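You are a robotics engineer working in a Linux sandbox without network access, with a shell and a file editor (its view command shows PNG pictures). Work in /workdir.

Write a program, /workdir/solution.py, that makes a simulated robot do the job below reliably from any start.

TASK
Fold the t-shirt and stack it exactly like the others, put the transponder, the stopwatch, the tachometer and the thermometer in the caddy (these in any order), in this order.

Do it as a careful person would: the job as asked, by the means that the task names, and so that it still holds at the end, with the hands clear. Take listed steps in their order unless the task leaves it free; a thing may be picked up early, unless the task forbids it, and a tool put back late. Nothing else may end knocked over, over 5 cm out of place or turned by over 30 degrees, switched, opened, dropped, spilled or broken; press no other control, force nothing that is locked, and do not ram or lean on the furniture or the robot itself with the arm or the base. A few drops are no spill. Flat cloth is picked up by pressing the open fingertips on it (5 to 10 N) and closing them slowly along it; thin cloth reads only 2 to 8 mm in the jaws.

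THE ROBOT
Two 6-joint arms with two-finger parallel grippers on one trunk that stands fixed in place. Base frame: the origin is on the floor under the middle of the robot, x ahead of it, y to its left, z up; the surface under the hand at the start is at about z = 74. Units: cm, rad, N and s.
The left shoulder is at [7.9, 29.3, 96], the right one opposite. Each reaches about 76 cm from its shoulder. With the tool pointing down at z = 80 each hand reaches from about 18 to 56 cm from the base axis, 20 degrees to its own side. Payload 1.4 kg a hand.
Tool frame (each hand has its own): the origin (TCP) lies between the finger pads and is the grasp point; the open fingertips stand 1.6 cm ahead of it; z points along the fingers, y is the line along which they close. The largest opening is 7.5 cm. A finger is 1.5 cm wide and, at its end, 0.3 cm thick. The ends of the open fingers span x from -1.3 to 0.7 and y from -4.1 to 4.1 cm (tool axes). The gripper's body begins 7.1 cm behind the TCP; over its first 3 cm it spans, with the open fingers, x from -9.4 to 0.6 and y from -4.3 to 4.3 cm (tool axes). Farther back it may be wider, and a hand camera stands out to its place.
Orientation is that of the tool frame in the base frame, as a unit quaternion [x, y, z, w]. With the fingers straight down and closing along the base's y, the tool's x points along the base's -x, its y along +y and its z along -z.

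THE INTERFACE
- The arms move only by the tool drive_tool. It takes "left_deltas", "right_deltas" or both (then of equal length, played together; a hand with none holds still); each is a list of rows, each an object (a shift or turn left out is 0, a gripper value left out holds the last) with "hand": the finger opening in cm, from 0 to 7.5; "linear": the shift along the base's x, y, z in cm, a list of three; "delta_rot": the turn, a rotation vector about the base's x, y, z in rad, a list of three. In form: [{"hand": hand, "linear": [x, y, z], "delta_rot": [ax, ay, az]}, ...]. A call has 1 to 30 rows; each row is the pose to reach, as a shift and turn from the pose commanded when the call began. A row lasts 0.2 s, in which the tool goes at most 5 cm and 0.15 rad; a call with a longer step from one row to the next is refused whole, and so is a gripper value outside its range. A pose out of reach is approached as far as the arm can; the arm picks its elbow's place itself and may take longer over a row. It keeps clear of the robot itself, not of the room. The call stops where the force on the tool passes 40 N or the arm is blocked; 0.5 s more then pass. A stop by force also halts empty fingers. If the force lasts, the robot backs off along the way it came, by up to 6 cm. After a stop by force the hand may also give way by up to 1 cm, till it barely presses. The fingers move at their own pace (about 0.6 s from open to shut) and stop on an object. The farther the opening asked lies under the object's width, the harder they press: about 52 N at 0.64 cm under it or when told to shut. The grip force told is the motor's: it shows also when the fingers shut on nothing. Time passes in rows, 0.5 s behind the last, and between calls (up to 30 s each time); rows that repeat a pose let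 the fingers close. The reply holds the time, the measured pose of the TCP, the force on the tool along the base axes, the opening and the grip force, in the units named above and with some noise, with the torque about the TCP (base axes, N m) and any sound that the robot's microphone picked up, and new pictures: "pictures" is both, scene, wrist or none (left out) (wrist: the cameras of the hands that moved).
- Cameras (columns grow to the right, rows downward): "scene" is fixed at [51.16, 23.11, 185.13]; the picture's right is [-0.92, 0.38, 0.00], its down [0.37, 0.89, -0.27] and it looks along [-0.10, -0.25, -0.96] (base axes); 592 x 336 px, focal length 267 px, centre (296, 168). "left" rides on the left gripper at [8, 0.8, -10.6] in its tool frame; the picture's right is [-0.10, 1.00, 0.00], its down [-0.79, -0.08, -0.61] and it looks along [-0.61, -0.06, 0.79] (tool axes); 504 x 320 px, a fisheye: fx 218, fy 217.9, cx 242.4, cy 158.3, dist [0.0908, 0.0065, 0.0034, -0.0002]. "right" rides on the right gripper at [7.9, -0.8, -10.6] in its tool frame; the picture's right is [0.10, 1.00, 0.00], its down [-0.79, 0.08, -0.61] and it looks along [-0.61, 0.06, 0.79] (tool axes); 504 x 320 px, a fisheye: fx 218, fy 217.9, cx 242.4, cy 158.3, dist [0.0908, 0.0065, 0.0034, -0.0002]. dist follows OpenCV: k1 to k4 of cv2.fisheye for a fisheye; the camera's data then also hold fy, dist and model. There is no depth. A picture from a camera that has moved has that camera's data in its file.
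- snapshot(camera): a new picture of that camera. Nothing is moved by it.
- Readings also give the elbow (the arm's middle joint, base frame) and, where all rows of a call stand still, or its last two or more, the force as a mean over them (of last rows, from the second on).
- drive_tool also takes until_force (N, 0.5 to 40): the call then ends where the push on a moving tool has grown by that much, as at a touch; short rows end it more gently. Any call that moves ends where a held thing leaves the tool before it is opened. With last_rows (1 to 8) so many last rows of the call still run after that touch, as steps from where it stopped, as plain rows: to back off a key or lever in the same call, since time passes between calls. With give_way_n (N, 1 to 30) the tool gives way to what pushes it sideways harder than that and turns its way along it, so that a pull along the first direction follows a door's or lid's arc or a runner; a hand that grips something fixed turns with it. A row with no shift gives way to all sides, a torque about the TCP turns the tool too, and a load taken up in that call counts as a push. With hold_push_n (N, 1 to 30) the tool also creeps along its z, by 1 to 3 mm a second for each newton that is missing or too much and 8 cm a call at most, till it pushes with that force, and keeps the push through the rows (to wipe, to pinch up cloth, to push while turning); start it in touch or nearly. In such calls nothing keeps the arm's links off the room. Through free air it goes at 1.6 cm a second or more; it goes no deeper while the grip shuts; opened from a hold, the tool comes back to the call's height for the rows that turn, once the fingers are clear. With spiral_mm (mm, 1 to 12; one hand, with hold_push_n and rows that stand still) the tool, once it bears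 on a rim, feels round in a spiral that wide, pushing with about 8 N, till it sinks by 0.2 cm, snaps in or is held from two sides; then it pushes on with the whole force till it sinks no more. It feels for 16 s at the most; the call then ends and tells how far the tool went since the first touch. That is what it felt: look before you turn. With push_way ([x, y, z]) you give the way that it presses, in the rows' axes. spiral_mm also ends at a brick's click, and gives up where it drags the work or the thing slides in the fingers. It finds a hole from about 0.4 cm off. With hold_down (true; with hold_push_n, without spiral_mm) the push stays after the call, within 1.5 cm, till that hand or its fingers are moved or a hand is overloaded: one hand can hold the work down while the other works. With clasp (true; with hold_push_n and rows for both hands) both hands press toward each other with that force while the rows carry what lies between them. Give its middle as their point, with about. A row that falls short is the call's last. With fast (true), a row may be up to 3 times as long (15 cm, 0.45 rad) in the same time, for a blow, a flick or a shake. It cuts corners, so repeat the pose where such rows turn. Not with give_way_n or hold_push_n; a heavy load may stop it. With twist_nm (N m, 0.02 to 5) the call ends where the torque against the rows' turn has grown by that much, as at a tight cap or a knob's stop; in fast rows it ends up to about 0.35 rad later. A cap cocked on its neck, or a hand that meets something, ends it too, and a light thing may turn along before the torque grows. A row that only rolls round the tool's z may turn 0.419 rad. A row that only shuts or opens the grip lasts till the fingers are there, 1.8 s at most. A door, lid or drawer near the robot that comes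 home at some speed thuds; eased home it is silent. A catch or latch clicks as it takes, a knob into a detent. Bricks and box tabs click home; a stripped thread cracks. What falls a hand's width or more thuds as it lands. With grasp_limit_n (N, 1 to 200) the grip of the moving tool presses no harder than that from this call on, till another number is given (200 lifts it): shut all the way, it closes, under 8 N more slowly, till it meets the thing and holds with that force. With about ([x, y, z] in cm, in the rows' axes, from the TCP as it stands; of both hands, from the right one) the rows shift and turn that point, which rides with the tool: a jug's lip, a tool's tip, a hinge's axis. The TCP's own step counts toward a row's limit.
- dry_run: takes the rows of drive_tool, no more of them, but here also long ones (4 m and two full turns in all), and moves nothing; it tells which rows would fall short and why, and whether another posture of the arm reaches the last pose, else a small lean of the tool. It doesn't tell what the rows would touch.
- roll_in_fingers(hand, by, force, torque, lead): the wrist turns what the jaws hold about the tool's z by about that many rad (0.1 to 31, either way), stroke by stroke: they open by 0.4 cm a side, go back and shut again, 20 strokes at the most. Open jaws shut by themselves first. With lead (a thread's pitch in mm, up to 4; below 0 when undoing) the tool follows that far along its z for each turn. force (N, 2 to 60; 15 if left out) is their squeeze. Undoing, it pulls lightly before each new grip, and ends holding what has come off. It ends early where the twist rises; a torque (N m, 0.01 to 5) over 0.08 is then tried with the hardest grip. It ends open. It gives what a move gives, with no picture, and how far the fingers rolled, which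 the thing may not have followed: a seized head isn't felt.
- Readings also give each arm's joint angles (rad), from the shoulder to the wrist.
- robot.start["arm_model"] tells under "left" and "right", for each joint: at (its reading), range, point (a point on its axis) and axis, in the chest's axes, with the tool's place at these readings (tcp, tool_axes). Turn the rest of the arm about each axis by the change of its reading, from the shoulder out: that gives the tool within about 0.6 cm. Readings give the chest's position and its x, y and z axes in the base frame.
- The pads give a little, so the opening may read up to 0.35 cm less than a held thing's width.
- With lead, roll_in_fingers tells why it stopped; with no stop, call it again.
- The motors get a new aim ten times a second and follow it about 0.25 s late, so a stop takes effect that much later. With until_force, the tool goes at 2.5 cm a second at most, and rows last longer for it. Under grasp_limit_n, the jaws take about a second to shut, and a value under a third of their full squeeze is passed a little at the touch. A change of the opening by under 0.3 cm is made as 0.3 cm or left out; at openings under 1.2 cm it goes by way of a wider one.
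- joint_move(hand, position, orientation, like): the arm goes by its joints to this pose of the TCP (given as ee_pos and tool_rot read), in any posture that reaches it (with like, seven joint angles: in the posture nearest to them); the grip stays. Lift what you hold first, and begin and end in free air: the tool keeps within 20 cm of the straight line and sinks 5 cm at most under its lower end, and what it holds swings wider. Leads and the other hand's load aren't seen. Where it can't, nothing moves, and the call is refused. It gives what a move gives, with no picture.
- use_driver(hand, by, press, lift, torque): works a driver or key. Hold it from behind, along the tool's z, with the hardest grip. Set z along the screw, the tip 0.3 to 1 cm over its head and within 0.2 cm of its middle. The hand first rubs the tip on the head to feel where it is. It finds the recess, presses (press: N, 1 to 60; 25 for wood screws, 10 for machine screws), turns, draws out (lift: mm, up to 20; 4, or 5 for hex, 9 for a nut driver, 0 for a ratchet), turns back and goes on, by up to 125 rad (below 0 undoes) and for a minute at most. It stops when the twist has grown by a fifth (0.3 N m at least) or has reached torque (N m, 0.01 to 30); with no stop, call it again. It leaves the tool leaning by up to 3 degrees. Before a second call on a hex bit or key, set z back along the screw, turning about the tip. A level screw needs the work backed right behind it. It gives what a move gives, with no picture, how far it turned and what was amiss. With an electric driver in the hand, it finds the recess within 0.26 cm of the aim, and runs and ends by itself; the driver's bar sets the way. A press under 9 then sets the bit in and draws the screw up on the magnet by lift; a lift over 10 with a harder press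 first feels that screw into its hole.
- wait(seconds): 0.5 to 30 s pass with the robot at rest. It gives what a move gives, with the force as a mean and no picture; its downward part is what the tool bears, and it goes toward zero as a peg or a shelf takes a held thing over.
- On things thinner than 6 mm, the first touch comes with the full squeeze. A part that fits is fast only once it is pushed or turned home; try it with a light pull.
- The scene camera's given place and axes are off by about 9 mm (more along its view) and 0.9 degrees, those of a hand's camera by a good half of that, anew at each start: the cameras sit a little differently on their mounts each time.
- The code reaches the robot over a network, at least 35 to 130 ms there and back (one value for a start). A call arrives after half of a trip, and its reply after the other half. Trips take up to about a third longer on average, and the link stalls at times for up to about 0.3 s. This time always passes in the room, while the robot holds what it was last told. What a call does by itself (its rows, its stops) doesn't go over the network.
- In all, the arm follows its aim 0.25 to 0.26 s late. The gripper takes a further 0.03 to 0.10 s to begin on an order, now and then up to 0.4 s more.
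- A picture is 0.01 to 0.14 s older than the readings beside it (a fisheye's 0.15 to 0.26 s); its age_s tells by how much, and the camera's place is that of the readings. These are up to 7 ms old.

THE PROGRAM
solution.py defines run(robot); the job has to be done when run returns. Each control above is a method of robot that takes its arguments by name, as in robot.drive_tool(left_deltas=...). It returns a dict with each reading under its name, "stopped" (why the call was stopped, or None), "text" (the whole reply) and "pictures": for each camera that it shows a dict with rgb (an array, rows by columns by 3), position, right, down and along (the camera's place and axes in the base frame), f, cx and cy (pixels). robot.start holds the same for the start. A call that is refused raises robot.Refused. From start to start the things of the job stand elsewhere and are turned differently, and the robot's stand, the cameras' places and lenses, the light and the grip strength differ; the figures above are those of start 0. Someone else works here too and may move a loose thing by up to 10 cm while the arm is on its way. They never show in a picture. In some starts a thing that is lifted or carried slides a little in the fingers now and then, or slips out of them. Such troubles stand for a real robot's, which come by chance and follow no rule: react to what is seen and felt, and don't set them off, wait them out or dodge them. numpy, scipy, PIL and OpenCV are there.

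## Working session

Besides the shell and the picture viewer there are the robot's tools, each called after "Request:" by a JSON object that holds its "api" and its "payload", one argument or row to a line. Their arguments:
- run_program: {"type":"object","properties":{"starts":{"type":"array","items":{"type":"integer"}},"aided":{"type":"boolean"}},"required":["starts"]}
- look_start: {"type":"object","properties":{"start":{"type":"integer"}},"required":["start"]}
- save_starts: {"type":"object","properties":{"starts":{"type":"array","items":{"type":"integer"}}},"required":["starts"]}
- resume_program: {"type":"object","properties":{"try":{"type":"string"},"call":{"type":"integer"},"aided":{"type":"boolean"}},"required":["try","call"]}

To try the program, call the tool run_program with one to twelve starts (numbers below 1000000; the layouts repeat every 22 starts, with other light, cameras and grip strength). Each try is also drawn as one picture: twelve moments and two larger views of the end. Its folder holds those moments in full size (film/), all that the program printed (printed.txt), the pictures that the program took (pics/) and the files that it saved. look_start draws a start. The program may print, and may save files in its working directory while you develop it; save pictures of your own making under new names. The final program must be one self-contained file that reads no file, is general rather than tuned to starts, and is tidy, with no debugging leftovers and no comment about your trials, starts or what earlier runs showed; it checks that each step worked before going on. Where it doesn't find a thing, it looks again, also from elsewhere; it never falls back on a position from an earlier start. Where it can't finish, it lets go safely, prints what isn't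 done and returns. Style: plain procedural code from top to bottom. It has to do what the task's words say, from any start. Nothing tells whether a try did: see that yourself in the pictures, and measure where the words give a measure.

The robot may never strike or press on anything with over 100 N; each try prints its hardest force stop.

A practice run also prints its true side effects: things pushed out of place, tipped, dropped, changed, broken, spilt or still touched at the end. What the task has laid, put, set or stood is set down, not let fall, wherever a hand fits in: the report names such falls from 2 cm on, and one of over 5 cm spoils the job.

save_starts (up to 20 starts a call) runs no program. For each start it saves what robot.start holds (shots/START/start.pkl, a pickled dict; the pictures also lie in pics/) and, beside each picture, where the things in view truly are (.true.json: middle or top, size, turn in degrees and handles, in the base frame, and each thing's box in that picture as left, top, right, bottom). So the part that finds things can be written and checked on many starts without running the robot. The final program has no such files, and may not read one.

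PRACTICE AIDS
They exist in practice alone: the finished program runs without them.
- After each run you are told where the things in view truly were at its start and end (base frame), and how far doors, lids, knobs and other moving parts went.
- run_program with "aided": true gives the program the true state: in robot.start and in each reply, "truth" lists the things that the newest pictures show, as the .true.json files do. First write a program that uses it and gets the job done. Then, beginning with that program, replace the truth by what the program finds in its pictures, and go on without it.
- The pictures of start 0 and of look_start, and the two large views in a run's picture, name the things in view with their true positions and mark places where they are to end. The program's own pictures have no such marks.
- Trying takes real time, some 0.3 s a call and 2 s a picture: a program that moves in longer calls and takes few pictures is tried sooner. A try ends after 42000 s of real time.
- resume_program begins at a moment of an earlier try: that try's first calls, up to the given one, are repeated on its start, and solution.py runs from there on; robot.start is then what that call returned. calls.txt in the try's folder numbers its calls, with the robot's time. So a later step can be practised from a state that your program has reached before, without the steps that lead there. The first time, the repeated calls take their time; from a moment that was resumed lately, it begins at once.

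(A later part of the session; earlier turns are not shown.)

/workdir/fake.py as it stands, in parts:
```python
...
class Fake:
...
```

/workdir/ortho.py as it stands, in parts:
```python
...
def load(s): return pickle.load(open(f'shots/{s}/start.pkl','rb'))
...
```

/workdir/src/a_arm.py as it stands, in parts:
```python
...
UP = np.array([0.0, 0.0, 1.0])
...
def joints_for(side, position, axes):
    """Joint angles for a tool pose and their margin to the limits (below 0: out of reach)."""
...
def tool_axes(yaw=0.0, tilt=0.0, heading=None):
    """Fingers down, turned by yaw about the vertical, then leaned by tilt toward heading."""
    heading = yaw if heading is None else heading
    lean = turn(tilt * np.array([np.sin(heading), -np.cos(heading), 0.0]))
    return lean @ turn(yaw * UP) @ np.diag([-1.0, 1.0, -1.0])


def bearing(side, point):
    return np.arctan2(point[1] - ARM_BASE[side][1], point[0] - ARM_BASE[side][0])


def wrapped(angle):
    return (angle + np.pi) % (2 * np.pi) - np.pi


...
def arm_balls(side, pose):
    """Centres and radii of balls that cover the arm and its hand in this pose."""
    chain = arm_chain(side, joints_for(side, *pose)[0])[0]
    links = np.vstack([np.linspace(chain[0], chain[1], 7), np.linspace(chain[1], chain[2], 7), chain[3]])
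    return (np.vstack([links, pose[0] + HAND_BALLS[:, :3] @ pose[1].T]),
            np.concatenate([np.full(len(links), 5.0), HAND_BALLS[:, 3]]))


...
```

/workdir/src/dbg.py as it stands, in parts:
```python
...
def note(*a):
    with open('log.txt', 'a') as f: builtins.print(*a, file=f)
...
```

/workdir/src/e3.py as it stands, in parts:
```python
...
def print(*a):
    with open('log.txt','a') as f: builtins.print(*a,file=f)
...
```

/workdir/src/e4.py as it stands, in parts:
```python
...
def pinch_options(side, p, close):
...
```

```bash
cd /workdir; cat src/c_cam.py src/f_air.py src/dbg.py src/e4.py; cat fake.py
```

```text
# ---------------------------------------------------------------- cameras


def camera_axes(picture):
    return np.column_stack([picture["right"], picture["down"], picture["along"]])


def fisheye_radius(picture, angle):
    k, s = picture["dist"], angle * angle
    return angle * (1 + s * (k[0] + s * (k[1] + s * (k[2] + s * k[3]))))


def project(picture, points):
    """Pixels (column, row) of points of the base frame."""
    p = (np.asarray(points, float) - picture["position"]) @ camera_axes(picture)
    if "dist" in picture:
        r = np.maximum(np.hypot(p[..., 0], p[..., 1]), 1e-9)
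        scale = fisheye_radius(picture, np.arctan2(r, p[..., 2])) / r
    else:
        scale = 1 / np.maximum(p[..., 2], 1e-6)
    focal = np.array([picture["f"], picture.get("fy", picture["f"])])
    return p[..., :2] * scale[..., None] * focal + [picture["cx"], picture["cy"]]


def rays(picture, pixels):
    """Unit directions in the base frame of pixels (column, row)."""
    focal = np.array([picture["f"], picture.get("fy", picture["f"])])
    p = (np.asarray(pixels, float) - [picture["cx"], picture["cy"]]) / focal
    r = np.maximum(np.linalg.norm(p, axis=-1, keepdims=True), 1e-9)
    if "dist" in picture:
        angles = np.linspace(0, 1.7, 400)
        angle = np.interp(r, fisheye_radius(picture, angles), angles)
    else:
        angle = np.arctan(r)
    return np.concatenate([p / r * np.sin(angle), np.cos(angle)], -1) @ camera_axes(picture).T


def on_level(picture, pixels, z):
    """Where the rays of these pixels meet the level z."""
    d = rays(picture, pixels)
    return picture["position"] + d * ((z - picture["position"][2]) / np.minimum(d[..., 2:], -1e-3))


def sample(image, pixels):
    pixels = np.asarray(pixels, np.float32)
    return cv2.remap(image, pixels[..., 0], pixels[..., 1], cv2.INTER_LINEAR)


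def moved_camera(picture, fix):
    """The picture with its camera shifted by fix[:3] and turned by fix[3:]."""
    axes = turn(fix[3:]) @ camera_axes(picture)
    return dict(picture, position=picture["position"] + fix[:3],
                right=axes[:, 0], down=axes[:, 1], along=axes[:, 2])


# ---------------------------------------------------------------- colours

# name: hue, hue tolerance (OpenCV units), least saturation
COLOURS = {"transponder": (177, 6, 110), "stopwatch": (25, 6, 110), "tachometer": (111, 9, 120),
           "thermometer": (74, 20, 60), "cloth": (10.5, 6.5, 125), "basket": (103, 10, 60)}
INSTRUMENTS = ("transponder", "stopwatch", "tachometer", "thermometer")


def balanced(picture):
    """The picture's colours scaled so that its large grey surfaces are a neutral 160."""
    rgb = picture["rgb"].astype(np.float32)
    some = rgb[::4, ::4].reshape(-1, 3)
    grey = some[some.min(1) > 0.6 * some.max(1)]
    grey = grey[grey.sum(1) >= np.median(grey.sum(1))]
    return rgb * np.float32(160 / np.maximum(np.median(grey, 0), 1))


def colour_mask(rgb, name):
    hue, tolerance, saturation = COLOURS[name]
    hsv = cv2.cvtColor(rgb, cv2.COLOR_RGB2HSV)
    return ((np.abs((hsv[..., 0] / 2 - hue + 90) % 180 - 90) <= tolerance)
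            & (hsv[..., 1] * 255 > saturation) & (hsv[..., 1] * hsv[..., 2] > 20))


def disc(radius):
    size = 2 * int(round(radius)) + 1
    return cv2.getStructuringElement(cv2.MORPH_ELLIPSE, (size, size))


def morph(mask, operation, radius):
    return cv2.morphologyEx(mask.astype(np.uint8), operation, disc(radius)) > 0


def patches(mask, least=1):
    """The connected parts of a mask, largest first."""
    count, labels, stats, _ = cv2.connectedComponentsWithStats(mask.astype(np.uint8))
    order = sorted(range(1, count), key=lambda i: -stats[i, cv2.CC_STAT_AREA])
    return [labels == i for i in order[:12] if stats[i, cv2.CC_STAT_AREA] >= least]


def pixels_of(mask):
    return np.argwhere(mask)[:, ::-1].astype(np.float32)


def hull_centre(points):
    moments = cv2.moments(cv2.convexHull(np.asarray(points, np.float32)))
    if moments["m00"] < 1e-6:
        return np.mean(points, 0)
    return np.array([moments["m10"], moments["m01"]]) / moments["m00"]


# ---------------------------------------------------------------- opening the shirt in the air

HANG_Z = 134.0
GRAB_TILT = 1.05
CLOTH_IN_JAWS = 0.08


def hang_point(rig):
    return np.array([50.0, rig["middle"], HANG_Z])


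def watch_pose(rig, side):
    """Where the free hand's camera sees the lower end of the hanging shirt."""
    point = hang_point(rig)
    heading = bearing(side, point)
    return pose_at(side, [point[0] - 19 * np.cos(heading), point[1] - 19 * np.sin(heading), 103], heading, GRAB_TILT)


def lower_edge(picture, mask, origin, forward, offsets):
    """Heights of the cloth's lower edge, taken to hang in the upright plane through origin."""
    heights = np.arange(origin[2] + 12, origin[2] - 9, -0.1)
    grid = [origin[0], origin[1], 0] + offsets[:, None] * np.cross(UP, forward) + heights[:, None, None] * UP
    cloth = sample(mask, project(picture, grid)) > 0.5
    return np.where(cloth, heights[:, None], heights[0]).min(0)


def hanging_cloth(picture, origin, forward):
    """The hanging shirt's mask in a hand's picture, and its lowest point in the plane through origin."""
    mask = morph(colour_mask(cv2.blur(balanced(picture), (3, 3)), "cloth"), cv2.MORPH_OPEN, 1)
    found, lowest = np.zeros(mask.shape, np.float32), None
    for patch in patches(mask, 60):
        d = rays(picture, pixels_of(patch))
        points = picture["position"] + d * ((origin - picture["position"]) @ forward / np.maximum(d @ forward, 0.01))[:, None]
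        if np.median(np.linalg.norm(points[:, :2] - origin[:2], axis=1)) < 11:
            found[patch] = 1
            tip = points[points[:, 2].argmin()]
            if lowest is None or tip[2] < lowest[2]:
                lowest = tip
    return found, lowest


def take_lowest_point(rig, side):
    """The free hand, from its watch pose, takes the lowest point of the hanging shirt."""
    top = hang_point(rig)
    heading = bearing(side, top)
    forward, axes = np.array([np.cos(heading), np.sin(heading), 0]), tool_axes(heading, GRAB_TILT)
    for attempt in range(3):
        tip = hanging_cloth(take_picture(rig, side), top, forward)[1]
        if tip is None:
            return False
        tip[2] = np.clip(tip[2], TABLE + 5, HANG_Z - 16)
        views = []
        for rise in (9, 1):
            drive(rig, stage({side: within_reach(side, tip - 13 * axes[:, 2] + rise * UP, axes)}, {side: 7}, hold=1))
            picture = take_picture(rig, side)
            views.append((picture, *hanging_cloth(picture, top, forward)))
        if views[1][2] is not None:
            eye, ray = picture["position"], views[1][2] - picture["position"]
            offsets = np.arange(-2.5, 2.6, 0.25)
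            places = [eye + ray * (1 + depth / (ray @ forward)) for depth in np.arange(-10, 12, 0.5)]
            misfit = [np.minimum(np.abs(np.subtract(*(lower_edge(p, m, place, forward, offsets)
                                                      for p, m, _ in views))), 1.5).mean()
                      + 0.01 * abs((place - top) @ forward) for place in places]
            tip = places[int(np.argmin(misfit))]
            low = lower_edge(picture, views[1][1], tip, forward, offsets) < tip[2] + 2
            target = tip + offsets[low].mean() * np.cross(UP, forward) + (1.8 + 0.7 * attempt) * UP + 0.3 * axes[:, 2]
            target[2] = np.clip(target[2], TABLE + 5.5, HANG_Z - 14)
            note('tip', tip, 'target', target, 'misfit', round(min(misfit), 2), 'truth', DBG['truth'] and np.array(DBG['truth']['own_corners'] + [DBG['truth']['neck']]).tolist())
            drive(rig, stage({side: within_reach(side, target - 6 * axes[:, 2], axes)}),
                  stage({side: within_reach(side, target, axes)}, step=3.1, hold=1), stage(hands={side: 0}))
            if opening(rig, side) > CLOTH_IN_JAWS:
                return True
        drive(rig, stage({side: watch_pose(rig, side)}, {side: 7}, hold=1))
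    return False


def hand_over(rig, taker):
    """Both hands hold the shirt: the lower one rises, the other lets go beside it and backs off."""
    giver, top = OTHER[taker], hang_point(rig)
    apart = np.clip(np.linalg.norm(rig["aim"]["left"][0] - rig["aim"]["right"][0]) - 3, 15, 30)
    drive(rig, stage({taker: pose_at(taker, top + [0, SIGN[taker] * 0.3 * apart, -5], tilt=GRAB_TILT),
                      giver: pose_at(giver, top + [-1, SIGN[giver] * 0.7 * apart, -11], tilt=GRAB_TILT)}),
          stage(hands={giver: 7}),
          stage({taker: pose_at(taker, top), giver: watch_pose(rig, giver)}, hold=2))


def lay_down(rig, span, drop, near, yaws):
    """Both hands, span apart, let the shirt hang and draw it over the table toward the robot, to x = near."""
    def both(x, z):
        return {s: pose_at(s, [x, rig["middle"] + SIGN[s] * span / 2, z], yaws[s]) for s in SIDES}
    far = min(near + drop + 8, 70)
    return drive(rig, stage(both(far, TABLE + drop + 4)), stage(both(far - 6, TABLE + drop - 5), step=3.5),
                 stage(both(near + 5, TABLE + 6), step=3.5), stage(both(near, TABLE + 3), step=2.5))


import builtins, pickle, time, types, traceback, zlib
np.set_printoptions(precision=1, suppress=True, linewidth=170, legacy='1.25')
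DBG = dict(t0=time.time(), n=0, truth=None)
def note(*a):
    with open('log.txt', 'a') as f: builtins.print(*a, file=f)
def spy(robot):
    def wrap(name):
        def call(**k):
            r = getattr(robot, name)(**k); DBG['n'] += 1
            who = '/'.join(f.name for f in traceback.extract_stack()[:-1] if f.filename == spy.__code__.co_filename and f.name not in ('run', 'drive', 'main', '<dictcomp>', '<listcomp>'))
            extra = [l[:170] for l in r['text'].split('\n') if not l.startswith(('left_', 'right_', 'chest', 't:', 'stops so')) and 'joints allow' not in l]
            line = f"#{DBG['n']} t={r.get('t')} real={time.time()-DBG['t0']:.0f} {who}"
            for s in SIDES:
                if s + '_deltas' in k:
                    line += f" {s[0].upper()}{np.array(r[s+'_ee_pos'])} F{np.array(r[s+'_ft_force']).round().astype(int)} g{r[s+'_finger_gap']}/{r[s+'_finger_force']:.0f}"
            note(line, ' !! ' + str(extra) if extra and name != 'snapshot' else '')
            for x in r.get('truth') or []:
                if 'own_corners' in x and r['pictures']: DBG['truth'] = x
            save(dict(r, who=who, n=DBG['n'], args=k))
            return r
        return call
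    def save(r):
        r = dict(r, pictures={c: dict(p, rgb=cv2.imencode('.png', p['rgb'], [cv2.IMWRITE_PNG_COMPRESSION, 1])[1]) for c, p in r['pictures'].items()})
        with open('log.pkl', 'ab') as f: pickle.dump(r, f)
    save(dict(robot.start, who='start', n=0, args={}))
    return types.SimpleNamespace(start=robot.start, Refused=robot.Refused, **{n: wrap(n) for n in ('drive_tool', 'snapshot', 'wait', 'dry_run', 'joint_move')})

def take_picture(rig, cam):
    return rig['robot'].snapshot(camera=cam)['pictures'][cam]
def park(rig):
    drive(rig, stage(shifted(rig, SIDES, 7*UP)), stage({s: pose_at(s,[24,SIGN[s]*31,98],0) for s in SIDES}))
def pinch_options(side, p, close):
    out=[]
    for yaw in (close+np.pi/2, close-np.pi/2):
        for slack in (0,0.25,-0.25,0.5,-0.5):
            for t in sorted(np.arange(-0.6,0.81,0.1),key=abs):
                R=tool_axes(yaw+slack,t)
                if min(joints_for(side,p+h*UP,R)[1] for h in (-2,5))>0.04:
                    b,r=arm_balls(side,(p,R))
                    if ((b[:,0]-r<18.5)&(b[:,2]-r<90)).any(): continue
                    out.append((abs(t)+2*abs(slack)+0.2*abs(wrapped(yaw-bearing(side,p))),wrapped(yaw+slack),(p,R))); break
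    return out
def pinch2(rig, pts, closes, gap, depth):
    best=None
    for order in ((0,1),(1,0)):
        d=pts[order[0]]-pts[order[1]]; ang=wrapped(np.arctan2(d[1],d[0])-np.pi/2)
        for a in pinch_options('left',np.r_[pts[order[0]],TABLE+1.6],closes[order[0]]):
            for b in pinch_options('right',np.r_[pts[order[1]],TABLE+1.6],closes[order[1]]):
                c=a[0]+b[0]+abs(ang)+sum(5*max(0,abs(wrapped(o[1]-ang+SIGN[s]*0.35))-1.5) for s,o in zip(SIDES,(a,b)))
                if (best is None or c<best[0]) and arm_gap({'left':a[2],'right':b[2]})>1: best=(c,a,b,ang)
    c,a,b,ang=best; poses={'left':a[2],'right':b[2]}; note('pinch',c,a[1],b[1],ang,a[2][0],b[2][0])
    at=lambda h:{s:within_reach(s,poses[s][0]+h*UP,poses[s][1]) for s in SIDES}
    drive(rig,stage(at(12),{s:gap for s in SIDES}),stage(at(5),hold=2),pictures='wrist')
    drive(rig,stage(at(0.5),step=2.5),stage(at(-depth),step=1,hold=1),pictures='wrist')
    drive(rig,*[stage(hands={s:g for s in SIDES}) for g in np.linspace(gap,0,4)[1:]],pictures='wrist')
    drive(rig,stage(at(8),step=3),pictures='wrist')
    return {'left':wrapped(a[1]-ang),'right':wrapped(b[1]-ang)}
def run(robot):
    robot=spy(robot); rig=dict(robot=robot,reply=robot.start); rig['aim']={s:measured(rig,s) for s in SIDES}
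    T={x['name']:x for x in robot.start['truth'][::-1]}
    key=zlib.crc32(robot.start['text'].encode()); side_hold=key%2; perp=(key//2)%2
    note('VARIANT side_hold',side_hold,'perp',perp)
    pile=np.array(T['folded club t-shirt']['centre']); c=np.array(T['orange club t-shirt']['centre'])
    items=np.mean([T[n]['centre'] for n in INSTRUMENTS if n in T],0)
    lo,hi=pile[1]+11,T['caddy']['centre'][1]-8; rig['middle']=(lo+hi)/2
    for L,R in ((([30,28,100],0),([28,-26,100],0)),(([items[0]+2,items[1]-4,86],0.0),([pile[0]+3,pile[1],88],0)),(([items[0]-6,items[1]-9,84],-0.5),([pile[0]+1,pile[1]+8,88],0.8)),(([36,items[1]-10,99],-0.5),([30,pile[1]+12,99],0.6))):
        drive(rig,stage({'left':pose_at('left',*L),'right':pose_at('right',*R)},{s:0 for s in SIDES},hold=3),pictures='both' if L[0][2]==100 else 'wrist')
    drive(rig,stage({'left':watch_pose(rig,'left') if False else pose_at('left',[28,27,102]),'right':pose_at('right',[c[0],c[1],93])},{s:7 for s in SIDES}))
    drive(rig,stage({'right':pose_at('right',[c[0],c[1],82])}),stage(hands={'right':0}))
    if opening(rig,'right')<CLOTH_IN_JAWS:
        drive(rig,stage(hands={'right':7}),stage({'right':pose_at('right',[c[0],c[1],78])}),stage(hands={'right':0}))
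    drive(rig,stage({'right':pose_at('right',hang_point(rig)),'left':watch_pose(rig,'left')},hold=2))
    side='left'
    for i in range(4):
        if not take_lowest_point(rig,side): note('FAILED'); return
        L=np.linalg.norm(rig['aim']['left'][0]-rig['aim']['right'][0]); note('LENGTH',L)
        if i==3 or (i==2 and L>44): break
        hand_over(rig,side); side=OTHER[side]
    span=L-1
    for k in range(4):
        drive(rig,stage({s:pose_at(s,[52,rig['middle']+SIGN[s]*span/2,116],0) for s in SIDES},hold=1))
        got=measured(rig,'left')[0][1]-measured(rig,'right')[0][1]; note('span',span,got)
        if span-got>1.5: break
        span+=3
    take_picture(rig,'scene'); note('stretched',DBG['truth'])
    lay_down(rig,min(got,hi-lo-4),32,29,{s:0 for s in SIDES})
    drive(rig,stage(hands={s:4 for s in SIDES})); park(rig)
    take_picture(rig,'scene'); t=DBG['truth']; note('laid',t)
    A,B,C,Dd=np.array(t['own_corners'])[:,:2]; N=np.array(t['neck'])[:2]; cen=np.array(t['centre'])[:2]
    if np.linalg.norm(C-Dd)<36: note('no shoulder line'); return
    u=unit(C-Dd); v=np.array([-u[1],u[0]]); v*=np.sign(v@(N-(C+Dd)/2))
    ang=lambda w:np.arctan2(w[1],w[0])
    if side_hold:
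        sg,hem=(1,B) if C[0]>Dd[0] else (-1,A)
        pts=[N+sg*14.5*u-4*v,hem+1.5*unit(cen-hem)]; drop=38
    else:
        pts=[N+14*u-3.5*v,N-14*u-3.5*v]; drop=42
    a=ang(pts[0]-pts[1])+perp*np.pi/2
    yaws=pinch2(rig,pts,[a,a],6 if perp else 4,1.5)
    span=np.linalg.norm(pts[0]-pts[1])-2
    for k in range(4):
        drive(rig,stage({s:pose_at(s,[50,rig['middle']+SIGN[s]*span/2,122],yaws[s]) for s in SIDES},hold=1))
        got=measured(rig,'left')[0][1]-measured(rig,'right')[0][1]; note('span',span,got)
        if span-got>1.2: break
        span+=2.5
    take_picture(rig,'scene'); note('stretched',DBG['truth'])
    lay_down(rig,got,drop,27,yaws)
    drive(rig,stage(hands={s:4 for s in SIDES})); park(rig)
    take_picture(rig,'scene'); note('laid',DBG['truth'])
    drive(rig,stage({s:pose_at(s,[42,rig['middle']+SIGN[s]*14,100],-SIGN[s]*0.2) for s in SIDES},{s:0 for s in SIDES},hold=2),pictures='wrist')
# kinematic stand-in for the robot: checks step limits and reach of a program's rows
import pickle,json,numpy as np
from scipy.spatial.transform import Rotation
class Refused(Exception): pass
class Fake:
    Refused=Refused
    def __init__(s,ns,start=0):
        s.ns=ns; s.start=pickle.load(open(f'/workdir/shots/{start}/start.pkl','rb'))
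        s.start['truth']=json.load(open(f'/workdir/shots/{start}/pics/000_scene.true.json'))['things']; s.r=dict(s.start)
    def drive_tool(s,**k):
        r=dict(s.r,text='',pictures={}); tr={}
        for side in ('left','right'):
            p=np.array(r[side+'_ee_pos']); R=Rotation.from_quat(r[side+'_tool_rot']); a=(p,R); tr[side]=[(p,R.as_matrix())]
            for row in k.get(side+'_deltas',[]):
                b=(p+row['linear'],Rotation.from_rotvec(row['delta_rot'])*R); f=3 if k.get('fast') else 1
                assert np.linalg.norm(b[0]-a[0])<=5*f and (b[1]*a[1].inv()).magnitude()<=.15*f,'step'
                m=s.ns['joints_for'](side,b[0],b[1].as_matrix())
                if m[1]<0: print('REACH',side,b[0],m[0].round(2).tolist())
                a=b; tr[side].append((b[0],b[1].as_matrix()))
                if 'hand' in row: r[side+'_finger_gap']=max(row['hand'],0.3)
            r[side+'_ee_pos']=a[0].tolist(); r[side+'_tool_rot']=a[1].as_quat().tolist()
        n=max(len(v) for v in tr.values()); r['t']=round(r['t']+0.2*n+0.4,1)
        g=min(s.ns['arm_gap']({x:v[min(i,len(v)-1)] for x,v in tr.items()}) for i in range(n))
        if g<1: print('GAP',g,r['t'])
        s.r=r; return r
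    def snapshot(s,camera): return dict(s.r,pictures={camera:s.start['pictures'][camera]})
    def wait(s,seconds): return s.r
```

```bash
cd /workdir; ls /tmp/w; cat /tmp/w/*.py 2>/dev/null | head -40; cat sheet.py view2.py
```

```text
log.pkl
log.txt
import sys,glob,cv2,numpy as np,os,re
# usage: sheet.py run pattern cols [scale] [from] [to]
run=sorted(glob.glob(f'runs/*{sys.argv[1]}_start*'))[-1] if sys.argv[1]!='last' else sorted(glob.glob('runs/*'),key=os.path.getmtime)[-1]
pat=sys.argv[2]; cols=int(sys.argv[3]); sc=float(sys.argv[4]) if len(sys.argv)>4 else 1
a=int(sys.argv[5]) if len(sys.argv)>5 else 1; b=int(sys.argv[6]) if len(sys.argv)>6 else 99999
num=lambda f:int(os.path.basename(f).split('_')[0])
fs=[f for f in sorted(glob.glob(run+'/pics/*.png'),key=lambda f:(num(f),f)) if re.search(pat,os.path.basename(f)) and a<=num(f)<=b]
ims=[cv2.imread(f) for f in fs]; H=max(i.shape[0] for i in ims); W=max(i.shape[1] for i in ims)
out=np.zeros((H*-(-len(ims)//cols),W*cols,3),np.uint8)
for k,(f,i) in enumerate(zip(fs,ims)):
    cv2.putText(i,os.path.basename(f)[:-4],(3,18),0,0.6,(0,255,255),2)
    out[k//cols*H:k//cols*H+i.shape[0],k%cols*W:k%cols*W+i.shape[1]]=i
cv2.imwrite('v/s.png',cv2.resize(out,None,fx=sc,fy=sc,interpolation=cv2.INTER_AREA if sc<1 else cv2.INTER_CUBIC)); print(run,len(ims))
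from view1 import *
def top(pic,z=75,k=7,x0=12,x1=82,y0=-30,y1=40):
    Y,X=np.meshgrid(np.arange(y1,y0,-1/k),np.arange(x1,x0,-1/k))
    u=project(pic,np.stack([X,Y,0*X+z],-1)).astype('f4')
    return cv2.remap(pic['rgb'][:,:,::-1],u[...,0],u[...,1],cv2.INTER_CUBIC),lambda p:(int((y1-p[1])*k),int((x1-p[0])*k))
if __name__=='__main__':
  rows=[]
  for s in (2,5,6,10):
    log=pickle.load(open(f'runs/006_start{s}/log.pkl','rb')); row=[]
    for tag,r in log:
        if tag!='end': continue
        for cam,pic in r['pictures'].items():
            im,to=top(pic,k=6)
            t=[x for x in r['truth'] if 'own_corners' in x][0]
            for n,p in zip('ABCDN',t['own_corners']+[t['neck']]): cv2.putText(im,n,to(np.array(p)),0,0.45,(255,255,0))
            row.append(im)
    rows.append(np.vstack(row))
  cv2.imwrite('v/s.png',np.hstack(rows))
```

```bash
cd /workdir; python3 - <<'E'
s=open('src/e4.py').read()
old=s[s.index("def pinch_options"):s.index("def pinch2")]
new='''def pinch_options(side, p, close):
    out=[]
    for yaw in (close+np.pi/2, close-np.pi/2):
        for slack in (0,0.25,-0.25,0.5,-0.5,0.9,-0.9,1.4,-1.4):
            for t in sorted(np.arange(-0.6,0.81,0.1),key=abs):
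                R=tool_axes(yaw+slack,t)
                if min(joints_for(side,p+h*UP,R)[1] for h in (-1.5,3))>0.03:
                    b,r=arm_balls(side,(p,R))
                    if ((b[:,0]-r<18)&(b[:,2]-r<89.5)).any(): continue
                    out.append((abs(t)+2*abs(slack)+0.2*abs(wrapped(yaw+slack-bearing(side,p))),wrapped(yaw+slack),(p,R))); break
    return out
'''
s=s.replace(old,new).replace("    c,a,b,ang=best;","    if best is None: note('no pinch',pts); return None\n    c,a,b,ang=best;")
s=s.replace("    span=np.linalg.norm(pts[0]-pts[1])-2\n","    if yaws is None: return\n    span=np.linalg.norm(pts[0]-pts[1])-2\n")
open('src/e4.py','w').write(s)
E
cat src/a_arm.py src/b_move.py src/c_cam.py src/f_air.py src/dbg.py src/e4.py > solution.py
cat > t4.py <<'E'
import sys; sys.path.insert(0,'/workdir')
import numpy as np,pickle
from fake import Fake
ns={}; exec(compile(open('/workdir/solution.py').read(),'sol','exec'),ns)
for st in (1,2,5,6,10):
    print('--',st)
    log=pickle.load(open(f'/workdir/runs/006_start{st}/log.pkl','rb'))
    ends=[r for tag,r in log if tag=='end']
    if not ends: continue
    t=[x for x in ends[0]['truth'] if 'own_corners' in x][0]; print(t['own_corners'],t['neck'])
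    f=Fake(ns,st)
    def tl(rig,side):
        top=ns['hang_point'](rig); h=ns['bearing'](side,top)
        ns['drive'](rig,ns['stage']({side:ns['within_reach'](side,top-46*ns['UP'],ns['tool_axes'](h,1.05))})); ns['DBG']['truth']=t; return True
    ns['take_lowest_point']=tl
    f.r.pop('truth')
    ns['run'](f); print(f.r['t'])
E
cd /tmp/w; rm -f log.*; python3 /workdir/t4.py; grep -v '^#' log.txt | cut -c1-150 | grep -v -e stretched -e laid -e span
```

```text
-- 1
[[56.3, -6.9, 74.5], [50.3, -7.0, 75.6], [56.8, -5.0, 74.1], [39.6, -13.2, 74.6]] [47.1, 4.6, 74.6]
42.2
-- 2
[[26.3, 14.2, 74.5], [29.3, -16.1, 75.9], [56.4, 1.1, 74.1], [22.9, 19.7, 74.4]] [45.2, 22.0, 77.0]
67.0
-- 5
[[26.9, 23.4, 74.2], [49.3, 27.1, 74.2], [60.5, 12.8, 74.1], [26.9, 1.9, 74.1]] [44.1, -5.7, 74.2]
42.8
-- 6
[[31.6, 7.4, 75.8], [35.9, -0.8, 75.3], [53.7, -11.2, 75.8], [61.4, 6.5, 74.3]] [54.0, -1.0, 74.1]
42.4
-- 10
[[48.9, 9.0, 74.2], [30.1, -5.6, 74.4], [61.8, 2.5, 74.1], [24.6, 31.5, 74.9]] [51.7, 28.3, 74.2]
68.0
VARIANT side_hold 0 perp 1
LENGTH 46.0
LENGTH 46.0
LENGTH 46.0
no shoulder line
VARIANT side_hold 0 perp 0
LENGTH 46.0
LENGTH 46.0
LENGTH 46.0
pinch 2.182394974987509 1.0639513078217187 1.0639513078217187 1.0639513078217187 [31.3 25.7 75.6] [55.7 12.1 75.6]
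VARIANT side_hold 0 perp 1
LENGTH 46.0
LENGTH 46.0
LENGTH 46.0
no shoulder line
VARIANT side_hold 1 perp 1
LENGTH 46.0
LENGTH 46.0
LENGTH 46.0
no shoulder line
VARIANT side_hold 1 perp 0
LENGTH 46.0
LENGTH 46.0
LENGTH 46.0
pinch 1.8641976475896533 -0.9666910504887452 -0.9666910504887452 -0.9666910504887452 [60.7 16.2 75.6] [30.9 -4.3 75.6]
```

Request:
{"api": "run_program", "payload": {
  "starts": [7,8,9,11,12,14,15,16,17,18,19,20],
  "aided": true
}}

```text
start 7: the program ran to its end; ended at 96 s after 57 calls; force stops 0; side effects: none; picture: runs/007_start7/film.png
truly, at the start (base frame, cm): orange club t-shirt middle [44.0, 5.3, 77.7], its own corners (two of the hem, then the upper outer ends) [[45.2, -1.5, 74.2], [42.2, 3.0, 74.2], [43.0, 16.3, 74.1], [50.3, 3.9, 74.5]], the middle of its top edge [44.7, 8.7, 79.8], 16% lying open; transponder middle [41.6, 33.4, 74.8], turned -40.0 degrees; race caddy top [28.2, 41.7, 74.4], turned -90.0 degrees; stopwatch middle [50.6, 48.0, 74.8], turned 93.0 degrees; tachometer middle [49.7, 37.9, 74.9], turned -80.0 degrees; thermometer middle [53.9, 29.7, 74.9], turned 82.0 degrees; caddy middle [28.2, 41.7, 75.7], turned -90.0 degrees; folded club t-shirt middle [30.0, -32.2, 77.1], turned -88.0 degrees; folded club t-shirt middle [29.7, -33.0, 75.0], turned -91.0 degrees
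truly, at the end (base frame, cm): orange club t-shirt middle [41.8, 10.0, 75.2], its own corners (two of the hem, then the upper outer ends) [[33.6, 26.8, 74.1], [58.6, 11.5, 76.1], [31.2, -16.3, 74.1], [47.9, 24.4, 74.1]], the middle of its top edge [48.8, 0.3, 74.2], 43% lying open; transponder middle [41.6, 33.4, 74.8], turned -40.0 degrees; race caddy top [28.2, 41.7, 74.4], turned -90.0 degrees; stopwatch middle [50.6, 48.0, 74.8], turned 93.0 degrees; tachometer middle [49.7, 37.9, 74.9], turned -80.0 degrees; thermometer middle [53.9, 29.7, 74.9], turned 82.0 degrees; folded club t-shirt middle [30.0, -32.2, 77.1], turned -88.0 degrees; caddy middle [28.2, 41.7, 75.7], turned -90.0 degrees; folded club t-shirt middle [29.7, -33.0, 75.0], turned -91.0 degrees; washing basket middle [62.5, -29.3, 78.2], turned 14.0 degrees
truly, parts that move: bit case lid turns from 0 (shut) to 180 (open) degrees: 180 at the start, 180 to 180 on the way, 180 at the end

start 8: the program ran to its end; ended at 95 s after 49 calls; force stops 0; side effects: none; picture: runs/007_start8/film.png
truly, at the start (base frame, cm): orange club t-shirt middle [42.0, -2.3, 77.7], its own corners (two of the hem, then the upper outer ends) [[40.8, 4.5, 74.2], [43.8, 0.0, 74.2], [43.0, -13.3, 74.1], [35.7, -0.9, 74.5]], the middle of its top edge [41.3, -5.7, 79.8], 17% lying open; transponder middle [53.3, 21.9, 74.8], turned 101.0 degrees; race caddy top [28.2, 31.7, 74.4], turned -90.0 degrees; stopwatch middle [47.3, 41.0, 74.8], turned -34.0 degrees; tachometer middle [47.1, 32.0, 74.9], turned 1.0 degrees; thermometer middle [62.6, 22.6, 74.9], turned 158.0 degrees; caddy middle [28.2, 31.7, 75.7], turned -90.0 degrees; folded club t-shirt middle [29.0, -42.2, 77.1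], turned -88.0 degrees; folded club t-shirt middle [28.8, -43.0, 75.0], turned -91.0 degrees
truly, at the end (base frame, cm): orange club t-shirt middle [44.8, -1.7, 75.0], its own corners (two of the hem, then the upper outer ends) [[65.4, 12.4, 74.2], [66.0, -16.1, 75.3], [29.7, -23.4, 75.3], [36.7, 17.6, 74.9]], the middle of its top edge [31.0, 2.6, 74.2], 67% lying open; transponder middle [53.3, 21.9, 74.8], turned 101.0 degrees; race caddy top [28.2, 31.7, 74.4], turned -90.0 degrees; stopwatch middle [47.3, 41.0, 74.8], turned -34.0 degrees; tachometer middle [47.1, 32.0, 74.9], turned 1.0 degrees; thermometer middle [62.6, 22.6, 74.9], turned 158.0 degrees; folded club t-shirt middle [29.0, -42.2, 77.1], turned -88.0 degrees; washing basket middle [60.2, -37.6, 78.2], turned 4.0 degrees; folded club t-shirt middle [28.8, -43.0, 75.0], turned -91.0 degrees; caddy middle [28.2, 31.7, 75.7], turned -90.0 degrees
truly, parts that move: bit case lid turns from 0 (shut) to 180 (open) degrees: 180 at the start, 180 to 180 on the way, 180 at the end

start 9: the program ran to its end; ended at 62 s after 36 calls; force stops 0; side effects: none; picture: runs/007_start9/film.png
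truly, at the start (base frame, cm): orange club t-shirt middle [42.0, 7.7, 77.7], its own corners (two of the hem, then the upper outer ends) [[40.8, 14.5, 74.2], [43.8, 10.0, 74.2], [43.0, -3.3, 74.1], [35.7, 9.1, 74.5]], the middle of its top edge [41.3, 4.3, 79.8], 17% lying open; transponder middle [47.8, 36.0, 74.8], turned -71.0 degrees; race caddy top [28.2, 41.7, 74.4], turned -90.0 degrees; stopwatch middle [43.4, 45.5, 74.8], turned -99.0 degrees; tachometer middle [43.8, 53.5, 74.9], turned -145.0 degrees; thermometer middle [61.8, 34.0, 74.9], turned 114.0 degrees; caddy middle [28.2, 41.7, 75.7], turned -90.0 degrees; folded club t-shirt middle [31.1, -33.0, 77.1], turned -91.0 degrees; folded club t-shirt middle [30.8, -33.9, 75.0], turned -93.0 degrees
truly, at the end (base frame, cm): orange club t-shirt middle [53.6, -15.6, 76.6], its own corners (two of the hem, then the upper outer ends) [[56.7, -12.3, 74.2], [55.9, -21.8, 77.1], [29.3, -19.3, 74.3], [52.3, -7.4, 74.3]], the middle of its top edge [54.9, -17.9, 77.4], 22% lying open; transponder middle [47.8, 36.0, 74.8], turned -71.0 degrees; race caddy top [28.1, 42.1, 74.4], turned -90.0 degrees; stopwatch middle [43.4, 45.5, 74.8], turned -99.0 degrees; tachometer middle [43.8, 53.5, 74.9], turned -145.0 degrees; thermometer middle [61.8, 34.0, 74.9], turned 114.0 degrees; folded club t-shirt middle [31.1, -33.0, 77.1], turned -91.0 degrees; folded club t-shirt middle [30.8, -33.9, 75.0], turned -93.0 degrees; caddy middle [28.1, 42.1, 75.7], turned -90.0 degrees; washing basket middle [61.6, -33.2, 78.2], turned 0.0 degrees
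truly, parts that move: bit case lid turns from 0 (shut) to 180 (open) degrees: 180 at the start, 180 to 180 on the way, 180 at the end

start 11: the program ran to its end; ended at 71 s after 41 calls; force stops 0; side effects: none; picture: runs/007_start11/film.png
truly, at the start (base frame, cm): orange club t-shirt middle [42.1, -4.5, 77.5], its own corners (two of the hem, then the upper outer ends) [[50.2, -5.0, 74.2], [42.6, -6.8, 74.1], [40.4, 5.3, 74.1], [48.2, -11.8, 74.3]], the middle of its top edge [33.0, 0.8, 74.1], 17% lying open; transponder middle [51.3, 21.9, 74.8], turned 65.0 degrees; race caddy top [28.2, 31.7, 74.4], turned -90.0 degrees; stopwatch middle [69.4, 28.3, 74.8], turned 88.0 degrees; tachometer middle [43.7, 43.1, 74.9], turned 36.0 degrees; thermometer middle [59.5, 22.5, 74.9], turned -110.0 degrees; caddy middle [28.2, 31.7, 75.7], turned -90.0 degrees; folded club t-shirt middle [29.7, -39.5, 77.1], turned -91.0 degrees; folded club t-shirt middle [29.5, -40.5, 75.0], turned -94.0 degrees
truly, at the end (base frame, cm): orange club t-shirt middle [42.8, 0.9, 75.7], its own corners (two of the hem, then the upper outer ends) [[31.3, -15.5, 74.9], [59.3, -12.5, 75.1], [47.0, 17.8, 74.1], [47.3, -3.8, 74.1]], the middle of its top edge [37.2, 9.2, 74.6], 37% lying open; transponder middle [51.3, 21.9, 74.8], turned 65.0 degrees; race caddy top [28.2, 31.7, 74.4], turned -90.0 degrees; stopwatch middle [69.4, 28.3, 74.8], turned 88.0 degrees; tachometer middle [43.7, 43.1, 74.9], turned 36.0 degrees; thermometer middle [59.5, 22.5, 74.9], turned -110.0 degrees; folded club t-shirt middle [29.7, -39.5, 77.1], turned -91.0 degrees; caddy middle [28.2, 31.7, 75.7], turned -90.0 degrees; folded club t-shirt middle [29.5, -40.5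, 75.0], turned -94.0 degrees; washing basket middle [62.5, -40.3, 78.2], turned -3.0 degrees
truly, parts that move: bit case lid turns from 0 (shut) to 180 (open) degrees: 180 at the start, 180 to 180 on the way, 180 at the end

start 12: the program ran to its end; ended at 78 s after 47 calls; force stops 0; side effects: none; picture: runs/007_start12/film.png
truly, at the start (base frame, cm): orange club t-shirt middle [42.0, 2.7, 77.7], its own corners (two of the hem, then the upper outer ends) [[40.8, 9.5, 74.2], [43.8, 5.0, 74.2], [43.0, -8.3, 74.1], [35.7, 4.1, 74.5]], the middle of its top edge [41.3, -0.7, 79.8], 17% lying open; transponder middle [45.9, 30.0, 74.8], turned -88.0 degrees; race caddy top [28.2, 36.7, 74.4], turned -90.0 degrees; stopwatch middle [44.7, 37.9, 74.8], turned 149.0 degrees; tachometer middle [66.9, 32.7, 74.9], turned -13.0 degrees; thermometer middle [53.4, 23.9, 74.9], turned -122.0 degrees; caddy middle [28.2, 36.7, 75.7], turned -90.0 degrees; folded club t-shirt middle [30.1, -34.0, 77.1], turned -85.0 degrees; folded club t-shirt middle [30.3, -34.5, 75.0], turned -88.0 degrees
truly, at the end (base frame, cm): orange club t-shirt middle [39.2, 2.5, 76.2], its own corners (two of the hem, then the upper outer ends) [[32.1, 11.0, 74.2], [47.4, -1.0, 74.2], [34.5, -10.3, 74.1], [31.9, 19.3, 77.8]], the middle of its top edge [46.8, -3.2, 77.4], 26% lying open; transponder middle [45.9, 30.0, 74.8], turned -88.0 degrees; race caddy top [28.2, 36.7, 74.4], turned -90.0 degrees; stopwatch middle [44.7, 37.9, 74.8], turned 149.0 degrees; tachometer middle [66.9, 32.7, 74.9], turned -13.0 degrees; thermometer middle [53.4, 23.9, 74.9], turned -122.0 degrees; folded club t-shirt middle [30.1, -34.0, 77.1], turned -85.0 degrees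; folded club t-shirt middle [30.3, -34.5, 75.0], turned -88.0 degrees; caddy middle [28.2, 36.7, 75.7], turned -90.0 degrees; washing basket middle [61.3, -36.8, 78.2], turned -6.0 degrees

start 14: the program ran to its end; ended at 83 s after 48 calls; force stops 0; side effects: none; picture: runs/007_start14/film.png
truly, at the start (base frame, cm): orange club t-shirt middle [42.0, -2.3, 77.7], its own corners (two of the hem, then the upper outer ends) [[40.8, 4.5, 74.2], [43.8, 0.0, 74.2], [43.0, -13.3, 74.1], [35.7, -0.9, 74.5]], the middle of its top edge [41.3, -5.7, 79.8], 17% lying open; transponder middle [56.2, 19.4, 74.8], turned -24.0 degrees; race caddy top [28.2, 31.7, 74.4], turned -90.0 degrees; stopwatch middle [47.8, 42.8, 74.8], turned 82.0 degrees; tachometer middle [51.5, 33.6, 74.9], turned -3.0 degrees; thermometer middle [61.8, 23.6, 74.9], turned 178.0 degrees; caddy middle [28.2, 31.7, 75.7], turned -90.0 degrees; folded club t-shirt middle [30.1, -42.8, 77.1], turned -89.0 degrees
truly, at the end (base frame, cm): orange club t-shirt middle [40.9, -7.2, 75.7], its own corners (two of the hem, then the upper outer ends) [[36.4, 9.7, 77.5], [56.2, 9.3, 74.2], [47.5, -14.1, 74.1], [40.0, -12.8, 80.3]], the middle of its top edge [34.8, -16.8, 74.3], 38% lying open; transponder middle [56.2, 19.4, 74.8], turned -24.0 degrees; race caddy top [28.2, 31.7, 74.4], turned -90.0 degrees; stopwatch middle [47.8, 42.8, 74.8], turned 82.0 degrees; tachometer middle [51.5, 33.6, 74.9], turned -3.0 degrees; thermometer middle [61.8, 23.6, 74.9], turned 178.0 degrees; caddy middle [28.2, 31.7, 75.7], turned -90.0 degrees; folded club t-shirt middle [30.1, -42.8, 77.1], turned -89.0 degrees; folded club t-shirt middle [29.9, -43.6, 75.0], turned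 -91.0 degrees; washing basket middle [59.9, -40.3, 78.2], turned -2.0 degrees
truly, parts that move: bit case lid turns from 0 (shut) to 180 (open) degrees: 180 at the start, 180 to 180 on the way, 180 at the end

start 15: the program ran to its end; ended at 74 s after 41 calls; force stops 0; side effects: club tee is still touched; picture: runs/007_start15/film.png
truly, at the start (base frame, cm): orange club t-shirt middle [42.0, 2.7, 77.7], its own corners (two of the hem, then the upper outer ends) [[40.8, 9.5, 74.2], [43.8, 5.0, 74.2], [43.0, -8.3, 74.1], [35.7, 4.1, 74.5]], the middle of its top edge [41.3, -0.7, 79.8], 17% lying open; transponder middle [42.2, 29.0, 74.8], turned -161.0 degrees; race caddy top [28.2, 36.7, 74.4], turned -90.0 degrees; stopwatch middle [47.4, 44.8, 74.8], turned -168.0 degrees; tachometer middle [57.9, 39.3, 74.9], turned -87.0 degrees; thermometer middle [49.7, 28.8, 74.9], turned -40.0 degrees; caddy middle [28.2, 36.7, 75.7], turned -90.0 degrees; folded club t-shirt middle [30.1, -37.8, 77.1], turned -89.0 degrees; folded club t-shirt middle [29.9, -38.6, 75.0], turned -91.0 degrees
truly, at the end (base frame, cm): orange club t-shirt middle [36.4, -20.7, 83.3], its own corners (two of the hem, then the upper outer ends) [[27.7, -16.8, 74.2], [35.8, -6.2, 74.4], [44.5, -25.3, 74.5], [28.5, -26.4, 87.3]], the middle of its top edge [33.5, -27.2, 94.1], 29% lying open; transponder middle [42.2, 29.0, 74.8], turned -161.0 degrees; race caddy top [28.2, 36.7, 74.4], turned -90.0 degrees; stopwatch middle [47.4, 44.8, 74.8], turned -168.0 degrees; tachometer middle [57.9, 39.3, 74.9], turned -87.0 degrees; thermometer middle [49.7, 28.8, 74.9], turned -40.0 degrees; folded club t-shirt middle [30.1, -37.8, 77.1], turned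 -89.0 degrees; caddy middle [28.2, 36.7, 75.7], turned -90.0 degrees; folded club t-shirt middle [29.9, -38.6, 75.0], turned -91.0 degrees; washing basket middle [61.1, -34.7, 78.2], turned -8.0 degrees
truly, parts that move: bit case lid turns from 0 (shut) to 180 (open) degrees: 180 at the start, 180 to 180 on the way, 180 at the end

start 16: the program ran to its end; ended at 75 s after 42 calls; force stops 0; side effects: club tee is still touched; picture: runs/007_start16/film.png
truly, at the start (base frame, cm): orange club t-shirt middle [44.0, 5.3, 77.7], its own corners (two of the hem, then the upper outer ends) [[45.2, -1.5, 74.2], [42.2, 2.9, 74.2], [43.0, 16.3, 74.1], [50.3, 3.9, 74.5]], the middle of its top edge [44.7, 8.7, 79.8], 16% lying open; transponder middle [44.6, 36.3, 74.8], turned -58.0 degrees; race caddy top [28.2, 41.7, 74.4], turned -90.0 degrees; stopwatch middle [62.5, 38.0, 74.8], turned -42.0 degrees; tachometer middle [42.8, 50.6, 74.9], turned 33.0 degrees; thermometer middle [52.1, 33.4, 74.9], turned -68.0 degrees; caddy middle [28.2, 41.7, 75.7], turned -90.0 degrees; folded club t-shirt middle [29.4, -30.2, 77.1], turned -87.0 degrees; folded club t-shirt middle [29.5, -30.8, 75.0], turned -89.0 degrees
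truly, at the end (base frame, cm): orange club t-shirt middle [34.1, 23.0, 84.0], its own corners (two of the hem, then the upper outer ends) [[25.0, 34.5, 85.0], [48.3, 26.8, 75.8], [33.0, 1.4, 74.1], [29.7, 30.3, 89.4]], the middle of its top edge [29.6, 22.5, 75.7], 30% lying open; transponder middle [44.6, 36.3, 74.8], turned -58.0 degrees; race caddy top [28.2, 41.7, 74.4], turned -90.0 degrees; stopwatch middle [62.5, 38.0, 74.8], turned -42.0 degrees; tachometer middle [42.8, 50.6, 74.9], turned 33.0 degrees; thermometer middle [52.1, 33.4, 74.9], turned -68.0 degrees; folded club t-shirt middle [29.4, -30.2, 77.1], turned -87.0 degrees; folded club t-shirt middle [29.5, -30.8, 75.0], turned -89.0 degrees; caddy middle [28.2, 41.7, 75.7], turned -90.0 degrees; washing basket middle [59.9, -34.2, 78.2], turned 1.0 degrees
truly, parts that move: bit case lid turns from 0 (shut) to 180 (open) degrees: 180 at the start, 180 to 180 on the way, 180 at the end

start 17: the program ran to its end; ended at 79 s after 40 calls; force stops 0; side effects: none; picture: runs/007_start17/film.png
truly, at the start (base frame, cm): orange club t-shirt middle [47.0, -2.3, 77.7], its own corners (two of the hem, then the upper outer ends) [[45.8, 4.5, 74.2], [48.8, 0.0, 74.2], [48.0, -13.3, 74.1], [40.7, -0.9, 74.5]], the middle of its top edge [46.3, -5.7, 79.8], 17% lying open; transponder middle [47.2, 23.6, 74.8], turned -81.0 degrees; race caddy top [33.2, 31.7, 74.4], turned -90.0 degrees; stopwatch middle [52.3, 41.1, 74.8], turned -121.0 degrees; tachometer middle [55.1, 31.9, 74.9], turned -57.0 degrees; thermometer middle [56.5, 19.5, 74.9], turned -156.0 degrees; caddy middle [33.2, 31.7, 75.7], turned -90.0 degrees; folded club t-shirt middle [34.7, -37.3,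 77.1], turned -85.0 degrees; folded club t-shirt middle [34.9, -37.7, 75.0], turned -87.0 degrees
truly, at the end (base frame, cm): orange club t-shirt middle [39.6, -10.9, 75.6], its own corners (two of the hem, then the upper outer ends) [[35.9, 17.1, 74.7], [58.7, 2.2, 74.2], [44.8, -21.1, 74.1], [42.4, -12.9, 74.1]], the middle of its top edge [34.3, -22.3, 74.5], 42% lying open; transponder middle [47.2, 23.6, 74.8], turned -81.0 degrees; race caddy top [33.2, 31.7, 74.4], turned -90.0 degrees; stopwatch middle [52.3, 41.1, 74.8], turned -121.0 degrees; tachometer middle [55.1, 31.9, 74.9], turned -57.0 degrees; thermometer middle [56.5, 19.5, 74.9], turned -156.0 degrees; folded club t-shirt middle [34.7, -37.3, 77.1], turned -85.0 degrees; caddy middle [33.2, 31.7, 75.7], turned -90.0 degrees; folded club t-shirt middle [34.9, -37.7, 75.0], turned -87.0 degrees

start 18: the program ran to its end; ended at 79 s after 43 calls; force stops 0; side effects: none; picture: runs/007_start18/film.png
truly, at the start (base frame, cm): orange club t-shirt middle [42.1, 5.5, 77.5], its own corners (two of the hem, then the upper outer ends) [[50.2, 5.0, 74.2], [42.6, 3.2, 74.1], [40.4, 15.3, 74.1], [48.2, -1.8, 74.3]], the middle of its top edge [33.0, 10.8, 74.1], 17% lying open; transponder middle [45.7, 36.2, 74.8], turned 90.0 degrees; race caddy top [28.2, 41.7, 74.4], turned -90.0 degrees; stopwatch middle [46.4, 50.7, 74.8], turned 16.0 degrees; tachometer middle [63.7, 41.1, 74.9], turned -45.0 degrees; thermometer middle [62.3, 32.1, 74.9], turned 152.0 degrees; caddy middle [28.2, 41.7, 75.7], turned -90.0 degrees; folded club t-shirt middle [29.9, -27.5, 77.1], turned -87.0 degrees; folded club t-shirt middle [29.9, -28.1, 75.0], turned -89.0 degrees
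truly, at the end (base frame, cm): orange club t-shirt middle [40.0, 13.9, 75.7], its own corners (two of the hem, then the upper outer ends) [[56.1, 2.5, 74.2], [30.9, -10.0, 74.2], [56.0, 17.6, 74.1], [44.4, 20.9, 74.5]], the middle of its top edge [31.3, 27.9, 74.2], 41% lying open; transponder middle [45.7, 36.2, 74.8], turned 90.0 degrees; race caddy top [28.2, 41.7, 74.4], turned -90.0 degrees; stopwatch middle [46.4, 50.7, 74.8], turned 16.0 degrees; tachometer middle [63.7, 41.1, 74.9], turned -45.0 degrees; thermometer middle [62.3, 32.1, 74.9], turned 152.0 degrees; folded club t-shirt middle [29.9, -27.5, 77.1], turned -87.0 degrees; folded club t-shirt middle [29.9, -28.1, 75.0], turned -89.0 degrees; caddy middle [28.2, 41.7, 75.7], turned -90.0 degrees; washing basket middle [60.2, -34.2, 78.2], turned 0.0 degrees

start 19: the program ran to its end; ended at 88 s after 49 calls; force stops 0; side effects: none; picture: runs/007_start19/film.png
truly, at the start (base frame, cm): orange club t-shirt middle [42.1, 5.5, 77.5], its own corners (two of the hem, then the upper outer ends) [[50.2, 5.0, 74.2], [42.6, 3.2, 74.1], [40.4, 15.3, 74.1], [48.2, -1.8, 74.3]], the middle of its top edge [33.0, 10.8, 74.1], 17% lying open; transponder middle [47.6, 34.7, 74.8], turned 74.0 degrees; race caddy top [28.2, 41.7, 74.4], turned -90.0 degrees; stopwatch middle [43.3, 43.0, 74.8], turned -100.0 degrees; tachometer middle [55.9, 48.2, 74.9], turned 155.0 degrees; thermometer middle [58.5, 35.2, 74.9], turned -58.0 degrees; caddy middle [28.2, 41.7, 75.7], turned -90.0 degrees; folded club t-shirt middle [30.1, -32.8, 77.1], turned -89.0 degrees; folded club t-shirt middle [29.9, -33.6, 75.0], turned -91.0 degrees
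truly, at the end (base frame, cm): orange club t-shirt middle [42.3, 4.8, 75.8], its own corners (two of the hem, then the upper outer ends) [[33.2, -9.2, 74.1], [63.3, -0.8, 75.0], [38.9, 22.5, 74.3], [37.0, -8.7, 76.3]], the middle of its top edge [34.5, 13.8, 74.2], 45% lying open; transponder middle [47.6, 34.7, 74.8], turned 74.0 degrees; race caddy top [28.2, 41.7, 74.4], turned -90.0 degrees; stopwatch middle [43.3, 43.0, 74.8], turned -100.0 degrees; tachometer middle [55.9, 48.2, 74.9], turned 155.0 degrees; thermometer middle [58.5, 35.2, 74.9], turned -58.0 degrees; folded club t-shirt middle [30.1, -32.8, 77.1], turned -89.0 degrees; folded club t-shirt middle [29.9, -33.6, 75.0], turned -91.0 degrees; caddy middle [28.2, 41.7, 75.7], turned -90.0 degrees; washing basket middle [62.9, -32.4, 78.2], turned -14.0 degrees
truly, parts that move: bit case lid turns from 0 (shut) to 180 (open) degrees: 180 at the start, 180 to 180 on the way, 180 at the end

start 20: the program ran to its end; ended at 39 s after 22 calls; force stops 0; side effects: none; picture: runs/007_start20/film.png
truly, at the start (base frame, cm): orange club t-shirt middle [44.0, -4.7, 77.7], its own corners (two of the hem, then the upper outer ends) [[45.2, -11.5, 74.2], [42.2, -7.0, 74.2], [43.0, 6.3, 74.1], [50.3, -6.1, 74.5]], the middle of its top edge [44.7, -1.3, 79.8], 16% lying open; transponder middle [44.9, 24.9, 74.8], turned -119.0 degrees; race caddy top [28.2, 31.7, 74.4], turned -90.0 degrees; stopwatch middle [68.3, 37.4, 74.8], turned 25.0 degrees; tachometer middle [44.5, 34.4, 74.9], turned 54.0 degrees; thermometer middle [53.0, 24.9, 74.9], turned -45.0 degrees; caddy middle [28.2, 31.7, 75.7], turned -90.0 degrees; folded club t-shirt middle [29.3, -42.6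, 77.1], turned -90.0 degrees; folded club t-shirt middle [29.1, -43.5, 75.0], turned -93.0 degrees
truly, at the end (base frame, cm): orange club t-shirt middle [51.5, 11.4, 76.9], its own corners (two of the hem, then the upper outer ends) [[48.5, 13.4, 81.9], [61.1, 17.4, 74.2], [53.1, 19.3, 74.1], [42.5, 23.6, 75.3]], the middle of its top edge [52.4, 0.6, 74.2], 18% lying open; transponder middle [44.9, 24.9, 74.8], turned -119.0 degrees; race caddy top [28.2, 31.7, 74.4], turned -90.0 degrees; stopwatch middle [68.3, 37.4, 74.8], turned 25.0 degrees; tachometer middle [44.5, 34.4, 74.9], turned 54.0 degrees; thermometer middle [53.0, 24.9, 74.9], turned -45.0 degrees; caddy middle [28.2, 31.7, 75.7], turned -90.0 degrees
truly, parts that move: bit case lid turns from 0 (shut) to 180 (open) degrees: 180 at the start, 180 to 180 on the way, 180 at the end
```

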